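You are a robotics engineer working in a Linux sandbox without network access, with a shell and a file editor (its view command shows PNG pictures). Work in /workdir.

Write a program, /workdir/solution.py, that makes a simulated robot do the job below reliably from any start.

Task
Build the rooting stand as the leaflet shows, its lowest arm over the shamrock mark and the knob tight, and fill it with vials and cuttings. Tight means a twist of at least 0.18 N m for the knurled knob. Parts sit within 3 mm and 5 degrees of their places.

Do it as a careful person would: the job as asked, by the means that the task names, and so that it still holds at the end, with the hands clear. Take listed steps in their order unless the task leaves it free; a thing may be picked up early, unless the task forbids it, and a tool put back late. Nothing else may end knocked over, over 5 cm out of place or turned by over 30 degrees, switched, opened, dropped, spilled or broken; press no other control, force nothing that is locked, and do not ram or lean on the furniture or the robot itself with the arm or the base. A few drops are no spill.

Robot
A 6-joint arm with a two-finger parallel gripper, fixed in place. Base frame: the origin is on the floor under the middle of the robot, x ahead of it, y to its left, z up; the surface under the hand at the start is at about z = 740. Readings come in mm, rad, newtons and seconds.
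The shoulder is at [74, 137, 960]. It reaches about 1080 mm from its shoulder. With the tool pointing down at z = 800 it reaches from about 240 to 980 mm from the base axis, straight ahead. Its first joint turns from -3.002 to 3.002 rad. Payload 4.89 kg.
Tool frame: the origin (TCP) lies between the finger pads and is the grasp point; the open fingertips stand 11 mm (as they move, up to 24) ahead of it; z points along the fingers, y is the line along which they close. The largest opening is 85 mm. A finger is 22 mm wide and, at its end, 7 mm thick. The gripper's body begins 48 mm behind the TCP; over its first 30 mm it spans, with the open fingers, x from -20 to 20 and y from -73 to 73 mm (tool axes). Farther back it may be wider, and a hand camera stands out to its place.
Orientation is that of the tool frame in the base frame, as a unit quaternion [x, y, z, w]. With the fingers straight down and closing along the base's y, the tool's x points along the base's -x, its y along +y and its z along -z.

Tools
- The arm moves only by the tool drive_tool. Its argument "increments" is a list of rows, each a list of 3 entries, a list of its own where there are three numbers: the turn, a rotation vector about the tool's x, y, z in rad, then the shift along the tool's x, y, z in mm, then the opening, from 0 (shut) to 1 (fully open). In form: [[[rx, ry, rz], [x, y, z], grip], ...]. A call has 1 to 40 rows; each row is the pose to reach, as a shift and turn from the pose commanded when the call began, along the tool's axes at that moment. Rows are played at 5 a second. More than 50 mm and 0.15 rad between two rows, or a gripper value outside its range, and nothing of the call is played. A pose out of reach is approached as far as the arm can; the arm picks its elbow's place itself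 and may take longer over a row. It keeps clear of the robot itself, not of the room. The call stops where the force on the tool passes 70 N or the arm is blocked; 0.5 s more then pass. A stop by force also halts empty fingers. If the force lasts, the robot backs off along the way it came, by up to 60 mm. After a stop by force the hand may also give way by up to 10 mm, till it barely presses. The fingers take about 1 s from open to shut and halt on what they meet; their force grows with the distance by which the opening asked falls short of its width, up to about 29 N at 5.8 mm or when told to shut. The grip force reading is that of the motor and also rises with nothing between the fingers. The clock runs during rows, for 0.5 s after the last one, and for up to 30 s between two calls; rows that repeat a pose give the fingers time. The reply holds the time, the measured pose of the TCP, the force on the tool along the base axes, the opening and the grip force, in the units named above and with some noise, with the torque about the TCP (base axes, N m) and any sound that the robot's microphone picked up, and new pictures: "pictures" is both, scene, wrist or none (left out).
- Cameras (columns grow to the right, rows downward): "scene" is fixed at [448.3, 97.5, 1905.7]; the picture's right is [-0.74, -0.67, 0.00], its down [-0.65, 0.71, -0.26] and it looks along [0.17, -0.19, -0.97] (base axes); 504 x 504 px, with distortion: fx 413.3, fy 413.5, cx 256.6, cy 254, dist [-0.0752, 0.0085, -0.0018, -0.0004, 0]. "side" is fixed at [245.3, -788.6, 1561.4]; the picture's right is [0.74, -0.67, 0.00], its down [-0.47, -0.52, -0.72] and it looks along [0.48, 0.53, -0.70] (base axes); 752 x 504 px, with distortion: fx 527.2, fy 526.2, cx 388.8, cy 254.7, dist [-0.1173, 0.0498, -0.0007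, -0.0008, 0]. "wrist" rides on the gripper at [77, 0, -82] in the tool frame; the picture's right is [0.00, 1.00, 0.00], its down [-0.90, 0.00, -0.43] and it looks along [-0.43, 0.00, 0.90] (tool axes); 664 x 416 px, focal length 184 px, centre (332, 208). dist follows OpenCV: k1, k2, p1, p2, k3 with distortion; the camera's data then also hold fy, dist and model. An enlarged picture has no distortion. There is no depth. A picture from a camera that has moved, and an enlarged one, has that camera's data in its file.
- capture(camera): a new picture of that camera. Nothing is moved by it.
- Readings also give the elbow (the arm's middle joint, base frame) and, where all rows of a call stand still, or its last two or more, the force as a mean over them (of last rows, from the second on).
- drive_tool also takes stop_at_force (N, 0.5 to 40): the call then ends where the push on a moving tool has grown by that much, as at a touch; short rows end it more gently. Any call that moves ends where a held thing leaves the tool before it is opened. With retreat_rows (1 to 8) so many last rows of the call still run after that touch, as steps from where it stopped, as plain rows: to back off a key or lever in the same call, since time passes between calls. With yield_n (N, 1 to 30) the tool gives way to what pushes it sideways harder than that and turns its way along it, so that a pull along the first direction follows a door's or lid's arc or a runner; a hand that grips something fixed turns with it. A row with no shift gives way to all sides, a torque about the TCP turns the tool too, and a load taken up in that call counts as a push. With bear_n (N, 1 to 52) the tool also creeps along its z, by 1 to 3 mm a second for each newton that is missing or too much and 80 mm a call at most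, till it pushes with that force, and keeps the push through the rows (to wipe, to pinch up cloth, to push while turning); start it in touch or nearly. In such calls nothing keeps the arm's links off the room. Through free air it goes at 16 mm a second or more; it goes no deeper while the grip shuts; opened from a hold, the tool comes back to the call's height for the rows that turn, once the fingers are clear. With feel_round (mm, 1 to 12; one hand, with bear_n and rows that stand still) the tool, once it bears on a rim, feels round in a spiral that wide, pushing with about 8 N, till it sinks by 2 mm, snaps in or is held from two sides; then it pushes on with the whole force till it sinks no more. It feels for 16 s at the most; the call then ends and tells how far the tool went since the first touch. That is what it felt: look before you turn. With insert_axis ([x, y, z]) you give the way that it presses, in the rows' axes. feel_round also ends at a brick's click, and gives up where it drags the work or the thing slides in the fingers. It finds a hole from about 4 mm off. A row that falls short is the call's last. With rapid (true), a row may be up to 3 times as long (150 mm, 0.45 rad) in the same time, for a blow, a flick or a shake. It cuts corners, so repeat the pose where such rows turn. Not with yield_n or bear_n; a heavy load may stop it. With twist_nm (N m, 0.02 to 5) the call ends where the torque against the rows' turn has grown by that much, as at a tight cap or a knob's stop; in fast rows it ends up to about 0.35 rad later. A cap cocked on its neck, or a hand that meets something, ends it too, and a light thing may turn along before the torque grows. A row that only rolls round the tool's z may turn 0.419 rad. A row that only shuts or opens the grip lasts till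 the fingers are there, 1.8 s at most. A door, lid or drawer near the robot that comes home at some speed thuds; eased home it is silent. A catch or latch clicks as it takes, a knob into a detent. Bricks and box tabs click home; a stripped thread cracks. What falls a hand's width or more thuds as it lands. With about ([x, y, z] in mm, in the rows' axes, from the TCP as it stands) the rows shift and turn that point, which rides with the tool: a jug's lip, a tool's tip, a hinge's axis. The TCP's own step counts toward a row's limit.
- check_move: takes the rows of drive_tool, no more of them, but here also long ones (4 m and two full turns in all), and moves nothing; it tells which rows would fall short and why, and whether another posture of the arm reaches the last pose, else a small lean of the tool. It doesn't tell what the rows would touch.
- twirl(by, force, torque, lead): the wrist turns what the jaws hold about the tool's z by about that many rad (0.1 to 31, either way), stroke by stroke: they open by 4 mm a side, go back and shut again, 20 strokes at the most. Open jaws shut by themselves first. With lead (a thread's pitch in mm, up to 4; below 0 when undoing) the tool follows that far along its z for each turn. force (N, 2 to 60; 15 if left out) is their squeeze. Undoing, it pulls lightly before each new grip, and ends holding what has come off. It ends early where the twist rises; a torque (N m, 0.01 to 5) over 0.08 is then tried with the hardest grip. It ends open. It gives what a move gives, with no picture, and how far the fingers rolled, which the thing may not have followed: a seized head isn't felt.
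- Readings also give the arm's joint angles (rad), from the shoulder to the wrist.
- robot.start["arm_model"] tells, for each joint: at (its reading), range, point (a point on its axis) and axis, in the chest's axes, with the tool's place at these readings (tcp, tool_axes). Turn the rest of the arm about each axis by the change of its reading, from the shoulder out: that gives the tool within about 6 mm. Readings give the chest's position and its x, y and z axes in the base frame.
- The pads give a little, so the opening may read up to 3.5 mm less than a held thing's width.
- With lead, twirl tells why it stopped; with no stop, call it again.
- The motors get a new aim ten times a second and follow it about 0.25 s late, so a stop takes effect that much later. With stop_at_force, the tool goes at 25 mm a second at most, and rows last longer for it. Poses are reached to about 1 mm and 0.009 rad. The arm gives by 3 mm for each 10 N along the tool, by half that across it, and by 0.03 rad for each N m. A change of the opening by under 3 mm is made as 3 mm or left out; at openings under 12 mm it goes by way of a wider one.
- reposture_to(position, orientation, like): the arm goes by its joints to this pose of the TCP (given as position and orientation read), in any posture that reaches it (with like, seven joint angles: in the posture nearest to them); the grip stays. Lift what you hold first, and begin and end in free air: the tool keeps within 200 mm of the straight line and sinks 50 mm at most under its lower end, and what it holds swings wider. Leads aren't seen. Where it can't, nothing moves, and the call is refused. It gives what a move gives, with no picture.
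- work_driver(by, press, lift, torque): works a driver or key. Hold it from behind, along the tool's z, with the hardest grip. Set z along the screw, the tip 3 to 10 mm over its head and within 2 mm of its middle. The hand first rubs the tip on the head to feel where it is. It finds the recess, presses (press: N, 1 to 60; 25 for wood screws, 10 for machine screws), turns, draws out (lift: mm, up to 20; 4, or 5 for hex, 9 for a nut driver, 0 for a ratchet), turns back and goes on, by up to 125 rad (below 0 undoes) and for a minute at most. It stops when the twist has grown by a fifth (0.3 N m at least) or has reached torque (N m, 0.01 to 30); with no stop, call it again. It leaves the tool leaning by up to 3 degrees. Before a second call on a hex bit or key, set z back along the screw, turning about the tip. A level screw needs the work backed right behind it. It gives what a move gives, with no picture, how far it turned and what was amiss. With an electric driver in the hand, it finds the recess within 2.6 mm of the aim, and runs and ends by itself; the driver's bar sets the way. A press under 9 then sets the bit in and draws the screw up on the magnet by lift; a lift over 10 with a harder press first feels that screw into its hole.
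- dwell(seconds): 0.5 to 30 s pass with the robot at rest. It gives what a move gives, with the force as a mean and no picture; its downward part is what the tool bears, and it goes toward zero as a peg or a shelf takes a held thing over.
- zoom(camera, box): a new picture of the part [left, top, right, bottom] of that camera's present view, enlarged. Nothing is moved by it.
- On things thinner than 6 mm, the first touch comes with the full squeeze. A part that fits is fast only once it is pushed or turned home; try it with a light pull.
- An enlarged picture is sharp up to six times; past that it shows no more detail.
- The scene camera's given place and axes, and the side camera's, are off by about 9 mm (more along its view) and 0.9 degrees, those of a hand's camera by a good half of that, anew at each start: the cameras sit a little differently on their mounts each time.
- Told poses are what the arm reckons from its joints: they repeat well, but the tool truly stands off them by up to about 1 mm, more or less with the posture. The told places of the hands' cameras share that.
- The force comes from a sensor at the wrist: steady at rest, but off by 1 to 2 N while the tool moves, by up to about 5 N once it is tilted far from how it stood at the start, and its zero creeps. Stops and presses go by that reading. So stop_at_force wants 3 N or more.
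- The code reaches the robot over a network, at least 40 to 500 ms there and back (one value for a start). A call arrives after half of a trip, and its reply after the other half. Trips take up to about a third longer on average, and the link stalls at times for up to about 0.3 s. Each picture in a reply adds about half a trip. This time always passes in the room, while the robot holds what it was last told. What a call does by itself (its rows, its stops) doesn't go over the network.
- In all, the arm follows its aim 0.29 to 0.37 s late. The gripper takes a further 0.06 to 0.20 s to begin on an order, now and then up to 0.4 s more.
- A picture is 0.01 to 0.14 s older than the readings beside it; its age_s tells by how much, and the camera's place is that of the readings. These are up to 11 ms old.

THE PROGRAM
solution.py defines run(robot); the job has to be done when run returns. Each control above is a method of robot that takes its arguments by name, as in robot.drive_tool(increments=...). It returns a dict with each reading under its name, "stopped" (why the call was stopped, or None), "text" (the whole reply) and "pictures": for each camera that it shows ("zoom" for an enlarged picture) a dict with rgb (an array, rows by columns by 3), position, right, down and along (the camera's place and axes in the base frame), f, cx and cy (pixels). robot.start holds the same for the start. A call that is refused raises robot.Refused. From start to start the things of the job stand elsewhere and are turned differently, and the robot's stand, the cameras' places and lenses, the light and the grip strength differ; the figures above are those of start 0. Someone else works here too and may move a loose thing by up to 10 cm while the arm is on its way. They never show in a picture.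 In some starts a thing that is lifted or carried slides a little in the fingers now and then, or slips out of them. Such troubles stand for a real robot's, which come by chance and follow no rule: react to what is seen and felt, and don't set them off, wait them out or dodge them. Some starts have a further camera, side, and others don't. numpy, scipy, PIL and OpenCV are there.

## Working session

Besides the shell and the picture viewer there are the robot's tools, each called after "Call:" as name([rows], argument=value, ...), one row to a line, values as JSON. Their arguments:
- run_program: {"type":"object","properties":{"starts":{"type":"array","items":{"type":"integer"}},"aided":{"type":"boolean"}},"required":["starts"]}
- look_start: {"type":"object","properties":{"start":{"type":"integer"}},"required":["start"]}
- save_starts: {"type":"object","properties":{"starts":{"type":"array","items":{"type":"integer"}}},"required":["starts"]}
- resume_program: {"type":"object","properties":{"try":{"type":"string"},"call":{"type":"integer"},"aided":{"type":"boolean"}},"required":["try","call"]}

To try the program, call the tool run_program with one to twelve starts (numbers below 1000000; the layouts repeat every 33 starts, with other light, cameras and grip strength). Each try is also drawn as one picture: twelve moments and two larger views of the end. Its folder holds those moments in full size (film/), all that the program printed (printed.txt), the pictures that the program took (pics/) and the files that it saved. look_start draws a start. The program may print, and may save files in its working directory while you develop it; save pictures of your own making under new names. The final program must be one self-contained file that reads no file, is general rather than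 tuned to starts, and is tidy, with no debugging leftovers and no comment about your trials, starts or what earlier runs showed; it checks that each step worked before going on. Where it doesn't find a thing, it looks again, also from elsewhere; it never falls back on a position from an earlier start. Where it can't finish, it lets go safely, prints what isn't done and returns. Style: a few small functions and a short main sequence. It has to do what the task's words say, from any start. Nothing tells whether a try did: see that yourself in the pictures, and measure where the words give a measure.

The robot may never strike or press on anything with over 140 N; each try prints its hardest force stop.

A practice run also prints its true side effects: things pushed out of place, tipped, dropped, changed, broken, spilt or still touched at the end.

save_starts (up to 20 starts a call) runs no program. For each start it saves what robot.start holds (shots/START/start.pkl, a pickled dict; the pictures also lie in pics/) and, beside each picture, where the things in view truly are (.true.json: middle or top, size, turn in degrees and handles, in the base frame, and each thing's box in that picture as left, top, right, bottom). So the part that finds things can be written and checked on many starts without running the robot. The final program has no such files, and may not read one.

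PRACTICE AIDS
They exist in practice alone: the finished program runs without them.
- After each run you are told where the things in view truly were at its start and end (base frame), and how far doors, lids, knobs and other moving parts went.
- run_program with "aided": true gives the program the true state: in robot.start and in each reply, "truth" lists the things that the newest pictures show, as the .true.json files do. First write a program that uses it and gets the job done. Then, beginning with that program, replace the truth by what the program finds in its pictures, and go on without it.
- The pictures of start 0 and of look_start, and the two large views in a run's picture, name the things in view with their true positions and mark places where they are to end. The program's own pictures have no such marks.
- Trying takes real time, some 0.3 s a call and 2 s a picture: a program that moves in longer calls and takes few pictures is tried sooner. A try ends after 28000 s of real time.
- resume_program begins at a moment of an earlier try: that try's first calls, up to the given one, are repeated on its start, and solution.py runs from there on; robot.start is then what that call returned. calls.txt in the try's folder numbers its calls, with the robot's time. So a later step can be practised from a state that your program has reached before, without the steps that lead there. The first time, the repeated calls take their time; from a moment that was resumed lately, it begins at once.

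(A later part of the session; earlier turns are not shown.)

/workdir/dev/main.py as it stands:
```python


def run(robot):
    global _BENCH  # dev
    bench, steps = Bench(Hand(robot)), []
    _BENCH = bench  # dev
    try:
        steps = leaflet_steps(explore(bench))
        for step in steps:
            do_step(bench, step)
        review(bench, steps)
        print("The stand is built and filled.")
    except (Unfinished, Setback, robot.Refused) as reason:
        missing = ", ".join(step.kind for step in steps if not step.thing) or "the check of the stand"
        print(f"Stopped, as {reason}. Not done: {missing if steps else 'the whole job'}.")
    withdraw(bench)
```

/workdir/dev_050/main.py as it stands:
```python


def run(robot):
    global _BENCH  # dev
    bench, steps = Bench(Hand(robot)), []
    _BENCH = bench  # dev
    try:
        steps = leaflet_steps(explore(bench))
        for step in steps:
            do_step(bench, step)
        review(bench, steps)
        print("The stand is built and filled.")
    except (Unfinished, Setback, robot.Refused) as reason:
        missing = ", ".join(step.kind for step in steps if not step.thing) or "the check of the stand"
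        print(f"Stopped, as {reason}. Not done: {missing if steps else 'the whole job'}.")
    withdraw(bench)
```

View /workdir/pics/a.png

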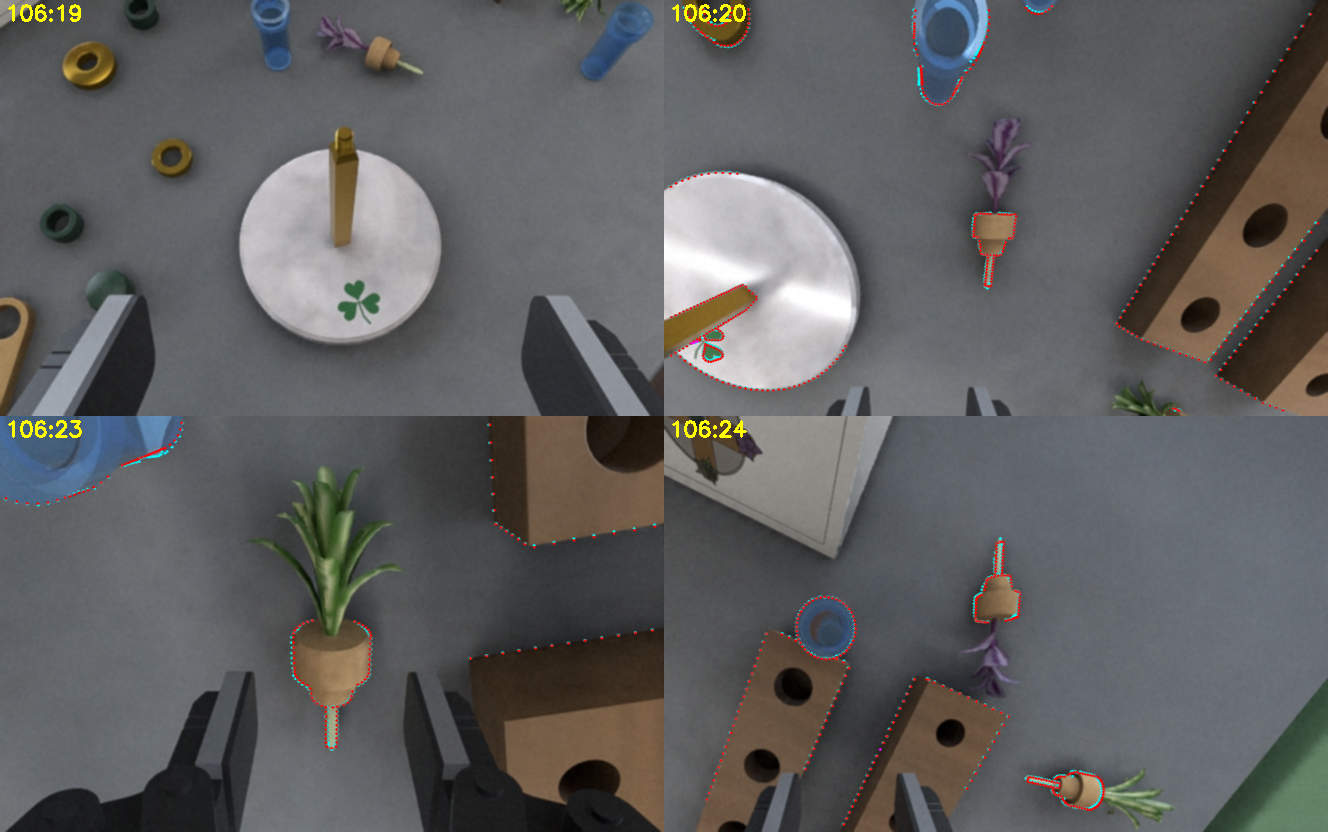

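```bash
cd /workdir && ls dev && wc -l dev/p*.py dev/main.py && cat mk.sh && cat dev/p5_hand.py
```

```text
an.py
an2.py
dbg.py
dims.py
exp_cycles.py
first106.pkl
kin0.py
knobs.pkl
lib0.py
main.py
main_dangle.py
main_drag.py
main_edge.py
main_exp.py
main_knob.py
main_pinch.py
main_pinch2.py
main_pinch3.py
main_pinch4.py
main_probe.py
main_probe2.py
main_resume.py
main_survey.py
mont.py
p0_dev.py
p1_geom.py
p2_shapes.py
p3_see.py
p4_find.py
p5_hand.py
p6_bench.py
p7_plan.py
p8_act.py
p9_job.py
resume.json
resume_head.py
resume_tail.py
rp.py
show.py
solution_027.py
solution_034.py
solution_035.py
solution_050.py
sub.py
t1.py
t10.py
t11.py
t12.py
t13.py
t14.py
t15.py
t16.py
t17.py
t18.py
t19.py
t2.py
t20.py
t21.py
t22.py
t23.py
t24.py
t25.py
t26.py
t27.py
t28.py
t29.py
t3.py
t30.py
t31.py
t32.py
t33.py
t34.py
t35.py
t36.py
t37.py
t38.py
t39.py
t4.py
t40.py
t41.py
t42.py
t43.py
t44.py
t45.py
t46.py
t47.py
t48.py
t49.py
t5.py
t50.py
t51.py
t52.py
t53.py
t54.py
t6.py
t7.py
t8.py
t9.py
t_cal.py
t_col.py
t_cork.py
t_dims.py
t_find.py
t_kin.py
t_leaf.py
t_map.py
t_sham.py
t_show.py
t_tab.py
   18 dev/p0_dev.py
  110 dev/p1_geom.py
  131 dev/p2_shapes.py
  231 dev/p3_see.py
  206 dev/p4_find.py
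  283 dev/p5_hand.py
  204 dev/p6_bench.py
  155 dev/p7_plan.py
  301 dev/p8_act.py
   51 dev/p9_job.py
   16 dev/main.py
 1706 total
#!/bin/sh
cd /workdir && cat dev/p[0-9]_*.py dev/$1 > solution.py && python3 -m py_compile solution.py && wc -l solution.py


# ---------------------------------------------------------------- moving

OPEN = 85.0
SPARE = 14.0    # how much wider than a thing the fingers open


class Setback(Exception):
    """A step went wrong in a way that a fresh look and another try may mend."""


class Blocked(Setback):
    """The hand did not get where it was sent."""


class Unfinished(Exception):
    """The job cannot be finished."""


def line(start, end, step):
    """Poses on the straight way to end, no more than step mm apart."""
    move = unscrew(inv(start) @ end)
    count = int(max(norm(move[:3]) / step, norm(move[3:]) * 330 / step)) + 1
    return [start @ screw(move * k / count) for k in range(1, count + 1)]


def hand_spheres(opening):
    """The hand as spheres (x, y, z, radius) in the tool frame, with a little to spare except at the pads."""
    tip, half = fingertip(opening), opening / 2
    finger = [(x, half + 3.5, tip - back, 3.5) for x in (-8, 0, 8) for back in (3, 9, 16, 23, 30)]
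    finger += [(x, half + out, tip - back, 8) for x in (-7, 7) for out, back in ((8, 30), (9, 40), (17, 44), (24, 52))]
    finger += [(x, half * share + 12, tip * share - 77 + 32 * share, 9) for x in (-12, 12) for share in (0.3, 0.6, 0.85)]
    finger += [(0, 0.6 * half + 38, 0.5 * tip - 58, 16), (0, 58, -70 - half / 3, 16), (0, 36, -82, 22)]
    body = [(0, 0, z, 42) for z in (-105, -130, -155)] + [(0, 0, z, 57) for z in (-190, -228, -262)]
    body += [(80, 0, -90, 25), (52, 0, -106, 22)] + [(-47, y, z, 20) for y in (-8, 8) for z in (-77, -103)]
    return np.array(finger + [(x, -y, z, r) for x, y, z, r in finger] + body)


FOREARM = np.array([(0, -3, z, 64) for z in range(-375, 0, 25)] + [(0, y, 0, 80) for y in (0, 50)]
                   + [(0, y, -392, 84) for y in (0, 70, 140)])
WRIST = np.array([(-15, 0, 0, 66), (25, 0, 0, 66), (60, 0, 0, 58), (0, -40, 0, 68)])


class Hand:
    """The robot's controls in terms of tool poses.

    The load is the held thing, posed in the tool frame; it is slack if it has slid off the pads and hangs on the fingers.
    Lost is a thing that has left the fingers, where it did so.
    """

    def __init__(self, robot):
        self.robot, self.arm, self.camera = robot, Kinematics(robot.start), Camera()
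        self.opening, self.load, self.slack, self.lost = OPEN, None, False, None
        self.note(robot.start)

    def note(self, reply):
        self.pose = screw(np.r_[reply["position"], Rotation.from_quat(reply["orientation"]).as_rotvec()])
        self.width, self.squeeze = reply["width"], reply["finger_force"]
        self.force, self.twist = np.array(reply["force"]), reply["wrist_torque"][2]
        press = reply.get("text", "").partition("hardest press")[2][:40]  # dev
        if press != getattr(self, "press", ""): self.press = press; trace("PRESS", press); print("PRESS", press)  # dev
        return reply

    @property
    def held(self):
        """The load in the base frame, as a list of one thing or none."""
        return [Thing(self.load.kind, self.pose @ self.load.pose)] if self.load else []

    @property
    def span(self):
        return self.width if self.load else self.opening

    def drive(self, moves, **options):
        rows = [[move[3:].tolist(), move[:3].tolist(), self.opening / OPEN] for move in moves]
        try:
            return self.note(self.robot.drive_tool(increments=rows, **options))
        except self.robot.Refused as refusal:
            raise Blocked(f"a move was refused: {refusal}") from None

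    def play(self, poses, **options):
        """Drives through poses; returns why it was stopped, or None."""
        tolerance = 9
        for _ in range(20):
            moves = [unscrew(inv(self.pose) @ pose) for pose in poses[:40]]
            moves = moves[:1] + list(itertools.takewhile(lambda move: norm(move[3:]) < 2.5, moves[1:]))
            idle, reply = self.force, self.drive(moves, **options)
            misses = np.array([unscrew(inv(pose) @ self.pose) for pose in poses[:len(moves)]])
            miss, alarm = misses[-1], "left the tool" in str(reply["stopped"])
            trace("  play", len(moves), *options.values(), reply["position"], "miss", miss[:3], np.degrees(miss[3:]), "F", self.force, "T", reply["wrist_torque"], "w", self.width, self.squeeze, "t", reply["clock"], reply["stopped"] or "", reply.get("sound") or "")  # dev
            if self.load and self.load.kind not in CUTTINGS and self.width < self.opening + 2:
                self.unload()
                raise Setback("it slipped out")
            if self.load and alarm:
                self.measure_load()
                nearest = norm(misses * (1, 1, 1, 330, 330, 330), axis=1).argmin()
                poses = [*line(self.pose, poses[nearest], 30), *poses[nearest + 1:]]
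            elif reply["stopped"]:
                return reply["stopped"]
            elif norm(miss[:3]) < 4 and norm(miss[3:]) < 0.03:
                poses = poses[len(moves):]
                if not len(poses):
                    return None
            elif norm(self.force - idle) > 8:
                self.drive([miss * min(1, 0.3 * norm(self.force - idle) / norm(miss[:3]), 0.1 / norm(miss[3:]))] * 2)
                break
            elif norm(miss[:3]) < tolerance:
                poses, tolerance = poses[len(moves) - 1:], 0
            else:
                break
        trace("SHORT", reply["text"].split("chest axes")[-1][50:].replace("\n", " | "))  # dev
        return "fell short"

    def glide(self, path):
        if self.play([*path, path[-1], path[-1]]):
            raise Blocked("the way was blocked")

    def move(self, *poses, step=30):
        """Straight moves through free air."""
        self.glide([pose for start, end in zip((self.pose, *poses), poses) for pose in line(start, end, step)])

    def feel(self, pose, step, force):
        """A straight move that ends at a touch; returns whether it did."""
        return bool(self.play(line(self.pose, pose, step), stop_at_force=force))

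    def unload(self):
        """Gives up the load; the fingers open with the next move."""
        self.lost, self.load, self.opening = self.held[0], None, min(self.opening + 9 + SPARE, OPEN)

    def set_fingers(self, opening):
        self.opening = opening
        for _ in range(3):
            before = self.width
            self.play([self.pose] * 3)
            if abs(self.width - before) < 1:
                break

    def mean_squeeze(self):
        return np.mean([self.note(self.robot.dwell(seconds=0.5))["finger_force"] for _ in range(6)])

    def pinch(self, opening):
        """Closes on something soft in stages, a little further each time, until it is just felt; else opens again."""
        wide, least = self.opening, opening - 1.5
        for _ in range(6):
            for self.opening in [step for step in (opening + 7, opening + 3.5) if step < wide - 3.2] + [opening]:
                self.play([self.pose] * 3)
            felt, arrived = self.mean_squeeze() > 0.4, self.width < opening + 1.2
            trace("pinch", opening, self.width, felt)  # dev
            if felt and arrived:
                return
            self.set_fingers(wide)
            opening = max(opening - 0.5 * arrived, least)

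    def measure_load(self, views=()):
        """Corrects the held thing's pose in the fingers, where it may have slid or swung."""
        views, (start,) = views or [self.shoot(self.pose[:3, 3], 30, True)], self.held

        def refit(pose, slack, reaches):
            return fit(Thing(start.kind, pose), views, slack, reaches=reaches, held=True)

        best = refit(start.pose, (2, 0.3, 2, 0.5, 2 if start.kind in CUTTINGS else 0.8, 0.5), (3, 2, 1))
        narrow = best.support  # dev
        if best.support < (0.8 if start.kind in CUTTINGS else 0.6):
            guesses = [refit(shift(z=-drop) @ self.pose @ turn("y", swing) @ self.load.pose, (5, 0.5, 5, 2, 12, 2), (8, 4, 2, 1))
                       for drop, swing in ((0, 0), (7, 0), (0, -15), (0, 15), (0, -30), (0, 30))]
            rival = max(guesses, key=lambda guess: guess.support)
            best = rival if rival.support > max(best.support + 0.12, 0.55) else best
        change = unscrew(inv(self.pose) @ best.pose @ inv(self.load.pose))  # dev
        trace("load", narrow, best.support, (inv(self.pose) @ best.pose - self.load.pose)[:3, 3], np.degrees(change[3:]))  # dev
        doubtful = best.support < 0.5 or norm(best.middle - start.middle) > 8
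        self.slack = self.squeeze < 0.6 and self.mean_squeeze() < 0.25
        trace("SLACK", doubtful, shows_leaves(views[-1:], start)) if self.slack else 0  # dev
        if self.slack and doubtful and not shows_leaves(views[-1:], start):
            self.unload()
            raise Setback("the fingers are empty")
        if best.support > 0.3:
            self.load.pose = inv(self.pose) @ best.pose

    def sees(self, tool, points, screens):
        """The share of some points that the camera would see from a tool pose, past the gripper and its load."""
        view = View(self.robot.start["pictures"]["wrist"], self.camera, tool, self.span)
        return unhidden(view, points, [*screens, *(Thing(load.kind, tool @ self.load.pose) for load in self.held)]).mean()

    def shoot(self, centre=None, radius=None, fingers=False):
        """A view of a ball of some radius and perhaps of what the fingers hold, or else of all that lies ahead."""
        box, size = np.array([132.0, 0, 532, 250]), np.array([664, 416])
        if centre is not None:
            corners, focal = [], self.robot.start["pictures"]["wrist"]["f"]
            for middle, reach in [(centre, radius)] + [(apply(self.pose, 14 * UP)[0], 38)] * fingers:
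                local = apply(inv(self.pose @ self.camera.mount), middle)[0]
                depth = max(local[2], 1)
                corners += [focal * (local[:2] + side * reach * norm(local) / depth) / depth for side in (-1, 1)]
            half = size / 2 * np.clip((np.ptp(corners, axis=0) / size).max(), 1 / 6, 1)
            middle = np.clip((np.min(corners, 0) + np.max(corners, 0) + size) / 2, half, size - half)
            box = np.r_[middle - half, middle + half]
        picture = self.robot.zoom(camera="wrist", box=box.tolist())["pictures"]["zoom"]
        keep(picture, self)  # dev
        return View(picture, self.camera, self.pose, self.width)


class Room:
    """The free room among some things, above a floor."""

    def __init__(self, arm, things, floor):
        self.arm, self.floor = arm, floor
        self.tree = cKDTree(np.vstack([np.zeros((1, 3))] + [thing.cloud for thing in things]), 32, balanced_tree=False)

    def gaps(self, tools, opening, load=None):
        """For tool poses: the least gap (negative where blocked or out of reach), and how awkward each is."""
        angles, hand = self.arm.joints(tools), hand_spheres(opening)
        if load is not None:
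            points = np.unique((load.cloud / 8).round(), axis=0) * 8
            hand = np.vstack([hand, np.insert(points, 3, 5, axis=1)])
        heights = tools[:, 2, :3] @ hand[:, :3].T + tools[:, 2, 3:] - hand[:, 3] - self.floor
        least, cost = np.where(np.isnan(angles[:, 0]), -99, heights.min(1)), np.zeros(len(tools))
        free = least > -2
        if free.any():
            parts = (FOREARM, WRIST, hand)
            centres = np.hstack([apply(frame, part[:, :3]) for frame, part in zip(self.arm.frames(angles[free]), parts)])
            radii, gaps = np.vstack(parts)[:, 3], centres[..., 2] - self.floor
            for group, reach in ((radii < 10, 32), (radii >= 10, 110)):
                gaps[:, group] = np.minimum(gaps[:, group], self.tree.query(centres[:, group], distance_upper_bound=reach)[0])
            least[free] = (gaps - radii).min(1)
            crowding = np.clip(1 - (gaps - radii) / np.clip(2 * radii, 5, 30), 0, 2) ** 3
            cost[free] = crowding.sum(1) + 2 * self.arm.strain(angles[free])
        return least, cost

    def cost(self, stages, gap):
        """How awkward tool poses are, summed over stages of (poses, opening); infinite where the gap is too small."""
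        total = np.zeros(len(stages[0][0]))
        for tools, opening in stages:
            alive = np.isfinite(total)
            least, cost = self.gaps(tools[alive], opening)
            total[alive] += np.where(least > gap, cost / len(stages), np.inf)
        return total

    def swing(self, start, end, step):
        """Poses no more than step mm apart: straight on where that needs no turn, else as the joints would go."""
        ends = self.arm.joints(np.array([start, end]))
        straight = np.allclose(start[:3, :3], end[:3, :3]) and np.isfinite(self.arm.joints(np.array(line(start, end, 10)))).all()
        if straight or np.isnan(ends).any():
            return np.array(line(start, end, step))
        poses = self.arm.frames(np.linspace(*ends, 200))[2]
        moves = inv(poses[:-1]) @ poses[1:]
        way = np.maximum(norm(moves[:, :3, 3], axis=1), 330 * Rotation.from_matrix(moves[:, :3, :3]).magnitude())
        way = np.r_[0, np.cumsum(way + 1e-9)]
        shares = np.interp(np.linspace(0, way[-1], int(way[-1] / step) + 2), way, np.linspace(0, 1, 200))[1:]
        return self.arm.frames(ends[0] + np.outer(shares, ends[1] - ends[0]))[2]

    def through(self, stops, step):
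        return np.vstack([stops[:1], *(self.swing(a, b, step) for a, b in zip(stops, stops[1:]) if not np.allclose(a, b))])

    def lifted(self, pose, height):
        """A pose raised to a height, straight up if the arm can reach that."""
        rise, inward = max(height - pose[2, 3], 0), (self.arm.shoulder - pose[:3, 3]) * (1, 1, 0)
        options = [shift(*rise * UP + share * inward) @ pose for share in (0, 0.05, -0.1, 0.1, -0.2, 0.2, 0.3)]
        return next((option for option in options if not np.isnan(self.arm.joints(option)).any()), pose)

    def route(self, start, end, opening, load, headroom):
        """A path from start to end: up, across above headroom and down, bent at random where that is too tight."""
        ends = np.array([start, end])
        end_gaps = self.gaps(ends, opening, load)[0]

        def rated(stops):
            path = self.through(stops, 10)
            gaps, away = self.gaps(path, opening, load)[0], norm(path[:, None, :3, 3] - ends[:, :3, 3], axis=2)
            lack = np.minimum(0.9 * end_gaps.clip(-6) - 1 + 0.1 * away, 25).min(1) - gaps
            return (lack.clip(0, 45) ** 2).sum() + (headroom - stops[2:4, 2, 3]).clip(0).sum(), gaps.min(), stops

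        best = (np.inf,)
        for trial in range(300):
            if trial < 8:
                stops = np.array([start, start, *(self.lifted(pose, headroom + 50 * trial) for pose in ends), end, end])
            else:
                stops, size = best[2].copy(), CHANCE.choice((12, 30, 70))
                stops[CHANCE.integers(1, 5)] @= screw(CHANCE.normal(size=6) * np.repeat((size, size / 400), 3))
            best = min(best, rated(stops), key=lambda rating: rating[0])
            if best[0] <= trial / 2:
                break
        trace("  route", trial, best[0], best[1], end_gaps) if trial > 7 else 0  # dev
        if best[1] < min(end_gaps.min() - 1.5, 1):
            raise Blocked("there is no free way")
        return self.through(best[2], 45)
```

```bash
cd /workdir && awk '$1==0' runs/059_start106/pinch.txt; cat dev/main_pinch4.py
```

```text
0 0 0 31.2 0.0 0 28.0 0.0 0 25.2 0.2 0 0.50 25.2 0.6 0
0 0 1 30.0 0.1 0 27.2 0.0 0 24.8 1.0 0 0.90 24.4 0.7 0
0 0 2 29.5 0.1 0 26.5 0.0 0 23.9 1.8 0 1.40 23.9 1.7 0
0 0 3 28.8 0.1 0 26.0 0.6 0 24.8 3.4 1 0.30 23.9 0.1 0
0 0 4 30.8 0.0 0 27.6 0.1 0 24.8 0.0 0 0.10 24.8 0.1 0
0 0 5 29.5 0.2 0 26.7 0.0 0 23.9 0.5 0 0.25 23.9 0.8 0
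0 0 6 30.0 0.0 0 26.7 0.1 0 23.9 0.7 0 0.25 23.9 0.1 0
0 0 7 28.8 0.1 0 26.0 0.0 0 23.7 1.1 0 0.60 23.2 0.8 0
0 0 8 31.2 0.0 0 28.0 0.1 0 25.2 0.0 0 0.10 25.2 0.0 0
0 0 9 30.0 0.1 0 27.2 0.1 0 24.4 0.3 0 0.50 24.4 1.0 0
0 0 10 29.3 0.1 0 26.0 0.1 0 23.7 1.4 0 0.65 23.7 0.8 0
0 0 11 28.4 0.0 0 25.2 0.1 0 23.2 1.0 0 0.90 22.8 0.9 0
0 0 12 31.6 0.1 0 28.4 0.1 0 25.6 0.0 0 0.15 25.6 0.1 0
0 0 13 30.4 0.0 0 27.6 0.1 0 24.4 0.1 0 0.05 24.4 0.0 0
0 0 14 29.5 0.0 0 26.5 0.1 0 23.9 0.9 0 0.35 23.9 0.1 0
0 0 15 27.6 0.1 0 24.8 0.0 0 22.4 1.9 0 1.65 22.4 1.3 0
0 0 16 31.2 0.0 0 28.0 0.1 0 25.2 0.1 0 0.05 25.2 0.1 0
0 0 17 30.0 0.1 0 27.2 0.0 0 24.4 0.4 0 0.25 24.4 0.1 0
0 0 18 29.3 0.0 0 26.0 0.1 0 23.7 0.8 0 0.55 23.7 0.9 0
0 0 19 28.4 0.0 0 25.2 0.2 0 22.8 1.0 0 0.85 22.8 1.0 0
0 0 20 31.6 0.1 0 28.4 0.1 0 25.6 0.1 0 0.00 25.6 0.2 0
0 0 21 30.4 0.1 0 27.6 0.0 0 24.8 0.3 0 0.10 24.8 0.2 0
0 0 22 28.4 0.1 0 25.6 0.1 0 23.2 1.3 0 0.65 23.2 0.8 0
0 0 23 28.0 0.1 0 24.8 0.1 0 22.8 1.4 0 1.20 22.4 1.5 0


def run(robot):
    global _BENCH
    bench = _BENCH = Bench(Hand(robot)); hand = bench.hand
    explore(bench)
    out = open("pinch.txt", "w")
    def go(o, n=3):
        r = robot.drive_tool(increments=[[[0, 0, 0], [0, 0, 0], o / OPEN]] * n); hand.note(r)
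        return "%.1f %.1f %d" % (r["width"], r["finger_force"], bool(r["stopped"]))
    rng = np.random.default_rng(2)
    for n, thing in enumerate(sorted([t for t in bench.loose if t.kind in CUTTINGS], key=lambda t: t.middle[0])[:3]):
        try:
            hold = HOLDS[thing.kind]
            thing, frame, grip = choose_pick(bench, [thing], hold, None)
            if thing is None: continue
            thing.pose, hand.opening = frame, hold.opening
            home_in(bench, thing, grip, hold)
            tool = thing.pose @ grip
            hand.move(backed(tool, 30)); hand.feel(tool, 4, 5)
            for k in range(24):
                go(38, 1); a = go(31.5 - k % 4 - rng.uniform(0, .6)); b = go(hand.width - 2.4); o = hand.width - 2.4; c = go(o)
                f = np.mean([robot.dwell(seconds=0.5)["finger_force"] for _ in range(2)]); d = go(o)
                print(n, int(thing.kind == "spider"), k, a, b, c, "%.2f" % f, d, file=out, flush=True)
            hand.set_fingers(40); hand.move(backed(hand.pose), step=10)
        except Setback as e:
            print(e)
```

```bash
cd /workdir && ls -d runs/059*; for d in runs/059_start*/; do echo $d; awk '$12==1 || $9==1 || $6==1 || $16==1 || $11>3' $d/pinch.txt; done; cat dev/p7_plan.py
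```

```text
runs/059_start100
runs/059_start105
runs/059_start106
runs/059_start100/
0 1 23 27.5 0.0 0 25.6 1.0 0 25.6 4.9 1 1.70 24.3 1.4 0
runs/059_start105/
0 1 23 27.6 0.0 0 25.6 1.0 0 26.0 1.1 1 1.85 24.0 1.5 0
runs/059_start106/
0 0 3 28.8 0.1 0 26.0 0.6 0 24.8 3.4 1 0.30 23.9 0.1 0
2 0 2 29.3 0.1 0 26.0 0.4 0 24.8 5.4 1 1.40 23.9 1.0 0
2 0 7 28.0 0.0 0 25.2 0.4 0 23.9 2.8 1 1.05 23.7 1.2 0
2 0 23 27.6 0.0 0 24.8 0.4 0 25.6 1.9 1 1.70 23.2 1.6 0


# ---------------------------------------------------------------- choosing grips

BACK = 45.0     # how far from a thing the hand stands before and after gripping it
DETOUR = 12.0   # the cost of putting a thing down for another grip


def pad_chord(grip, width, wall):
    """How much of the wall's line of contact is sure to lie on the pads."""
    heights = np.arange(wall[0], wall[1], 0.25)
    lines = np.stack(np.broadcast_arrays(np.array([[-1.0], [1.0]]), 0, heights), -1)
    x, _, z = np.moveaxis(apply(inv(grip), lines), -1, 0)
    return 0.25 * ((abs(x) < 11) & (z < fingertip(width)) & (z > fingertip(width) - 36)).all(0).sum()


def arm_spots(by_faces):
    """Where the fingers may close on an arm's edges or faces, and at what cost."""
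    if not by_faces:
        return [(shift(place), place / 40) for place in range(0, 61, 15)]
    return [(shift(place, 0, 6) @ turn("x", roll) @ shift(z=-17.8), abs(place - 36) / 20)
            for place in (20, 36, 52) for roll in (-90, 90)]


class Hold:
    """The grips for a kind of thing as tool poses in its frame, the best first.

    The pads close across width on the wall between two heights, their lowest corner at one of the given heights.
    A cutting's soft plug is only just squeezed. An arm is taken by its faces only to lay it flat.
    """

    def __init__(self, kind, width, wall, heights, best_tilts, spare=SPARE, by_faces=False):
        self.width, self.opening, self.by_faces, options = width, width + spare, by_faces, []
        self.shut = width - (1.3 if kind in CUTTINGS else 9)
        self.spins = turn("z", np.arange(0, 360, 360 if kind == "arm" else 12))
        for tilt, height, depth in itertools.product(range(-126, 127, 9), heights, (0, -3, -6, 4)):
            side = 1 if tilt >= 0 else -1
            corner = shift(side * (min(0.23 * (abs(tilt) - 48), 9) + depth), 0, height)
            grip = corner @ pointing(0, tilt) @ shift(11 * side, 0, -fingertip(width))
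            chord, cost = pad_chord(grip, width, wall), abs(np.subtract(best_tilts, tilt)).min() / 50
            if kind == "arm" and depth == 0:
                options += [(spot @ turn("z", way) @ grip, cost + extra) for spot, extra in arm_spots(by_faces) for way in (0, 180)]
            elif kind != "arm" and chord >= 3:
                options.append((grip, cost + 8 / min(chord, 12) + ((depth / 3) ** 2 if kind in CUTTINGS else abs(depth) / 8)))
        grips, costs = map(np.array, zip(*options))
        spheres = hand_spheres(width)
        squeeze = spheres[:, 3] - cKDTree(SHAPES[kind].cloud).query(apply(grips, spheres[:, :3]))[0]
        costs += np.clip(squeeze - 0.7, 0, None).sum(1) / 3
        self.grips, self.costs = grips[np.argsort(costs)], np.sort(costs)


GRIPS = {"collar": (44, (0, 6.5), [1.5], [54]), "washer": (31.6, (1, 8), [1.5], [45]),
         "spacer": (28, (1, 15), [3], [50]), "sleeve": (28, (1, 39), [14, 24], [54]),
         "knob": (31.6, (0, 17), [6], [0]), "arm": (35.6, (0, 12), [1.5], [45]), "vial": (30, (60, 72), [62], [0]),
         "spider": (26, (0, 13.5), [2], [-72, 85]), "purple": (26, (0, 13.5), [2], [-72, 85])}
HOLDS = {kind: Hold(kind, *grip) for kind, grip in GRIPS.items()}
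REVERSIBLE = ("sleeve", "spacer", "washer", "arm")


class Step:
    """A thing to put on the stand: its seat on an earlier step's thing, and how far above the seat it comes free."""

    def __init__(self, kind, host, seat, way):
        self.kind, self.host, self.seat, self.way = kind, host, seat, way
        self.thing, self.tries, self.searches = None, 0, 0

    @property
    def target(self):
        return self.host.thing.pose @ self.seat


def raised(poses, height):
    return shift(z=height) @ poses


def backed(poses, way=BACK):
    return poses @ shift(z=-way)


def frames_of(thing):
    """The poses that describe a thing equally well; the first spin has the y axis level."""
    poses = [thing.pose]
    if thing.kind in REVERSIBLE and thing.pose[2, 2] < 0.7:
        poses.append(thing.pose @ shift(z=thing.shape.high[2]) @ turn("x", 180))
    if thing.kind != "arm":
        poses = [pose @ turn("z", bearing(pose[2, :2])) for pose in poses]
    return np.vstack([pose @ HOLDS[thing.kind].spins for pose in poses])


def holds_for(kind):
    """The usual grips, then those of last resort."""
    yield HOLDS[kind]
    yield Hold(kind, *GRIPS[kind], spare=6)
    if kind == "arm":
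        yield Hold(kind, 12, (0, 35.6), [18], [0], by_faces=True)


def pick_costs(bench, room, tools, width, opening, gap=0.3):
    stages = [(tools, width)] + [(backed(tools, way), opening) for way in (0, 20, BACK)]
    return room.cost(stages + [(raised(tools, height), width) for height in (20, BACK)], gap) + bench.distrust(tools)


def place_costs(bench, room, step, tools, gap=0.3):
    width = HOLDS[step.kind].width
    stages = [(raised(tools, height), width) for height in np.linspace(0, step.way + 15, 3 + int(step.way / 40))]
    costs = room.cost(stages + [(backed(tools, way), width + SPARE) for way in (0, 20, BACK)], gap)
    if step.kind == "knob":
        costs[(norm(tools[:, :2, 3] - step.target[:2, 3], axis=1) > 2.5) | (tools[:, 2, 2] > -0.997)] = np.inf
    return costs + bench.distrust(tools)


def pairs(frames, grips):
    return (frames[:, None] @ grips).reshape(-1, 4, 4)


def choose_pick(bench, things, hold, step):
    """The thing, frame and grip of the best way to take one of some things, for a step or for none."""
    room, best, placing = bench.room(), (np.inf, None, None, None), np.zeros(1)
    rooms = [bench.room(without=thing) for thing in things]
    for first in range(0, len(hold.grips), 10):
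        grips, costs = hold.grips[first:first + 10], hold.costs[first:first + 10]
        if costs[0] + 1 > best[0]:
            break
        if step:
            placing = place_costs(bench, room, step, pairs(step.target @ hold.spins, grips)).reshape(-1, len(grips)).min(0)
        for thing, around in zip(things, rooms):
            frames = frames_of(thing)
            totals = pick_costs(bench, around, pairs(frames, grips), hold.width, hold.opening).reshape(-1, len(grips))
            totals += costs + np.minimum(placing, DETOUR) + 20 * max(0.7 - thing.support, 0)
            i, j = np.unravel_index(totals.argmin(), totals.shape)
            if totals[i, j] < best[0]:
                best = (totals[i, j], thing, frames[i], grips[j])
                note = (thing.kind, thing.middle.round(), "cost", best[0], "grip", costs[j], "place", placing[j % len(placing)], "tilt", round(bearing([-grips[j, 2, 2], grips[j, 2, 0]])), "at", grips[j, :3, 3].round())  # dev
    if best[1]: trace("choice", *note)  # dev
    return best[1:]


def choose_pull(bench, thing):
    """A tool pose with the shut fingertips on a low thing's top, and the pose to pull it to."""
    room, outward = bench.room(without=thing), bearing(thing.middle - bench.hand.arm.shoulder)
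    body = apply(thing.pose, thing.shape.solids[0].filling(8))
    top = body[body[:, 2] > body[:, 2].max() - 1]
    if top[0, 2] > bench.level + 35:
        return None, None
    spots = 0.8 * (top - top.mean(0))
    k, heading, tilt = grid(range(len(spots)), (-40, -20, 0, 20, 40), (45, 55, 65))
    tools = shift(*(top.mean(0) + spots[k]).T) @ pointing(outward + heading, tilt) @ shift(11, 0, -fingertip(0))
    costs = pick_costs(bench, room, tools, 0, 0) + norm(spots[k], axis=1) / 15
    for length, way in itertools.product((110, 60), outward + np.array((0, -25, 25, -50, 50, -80, 80))):
        pull = turn("z", way) @ shift(-length) @ turn("z", -way)
        totals = costs + pick_costs(bench, room, pull @ tools, 0, 0)
        swept = body + np.linspace(0.3, 1, 6)[:, None, None] * pull[:3, 3]
        if np.isfinite(totals.min()) and room.tree.query(swept)[0].min() > 8:
            return tools[totals.argmin()], pull @ tools[totals.argmin()]
    return None, None
```

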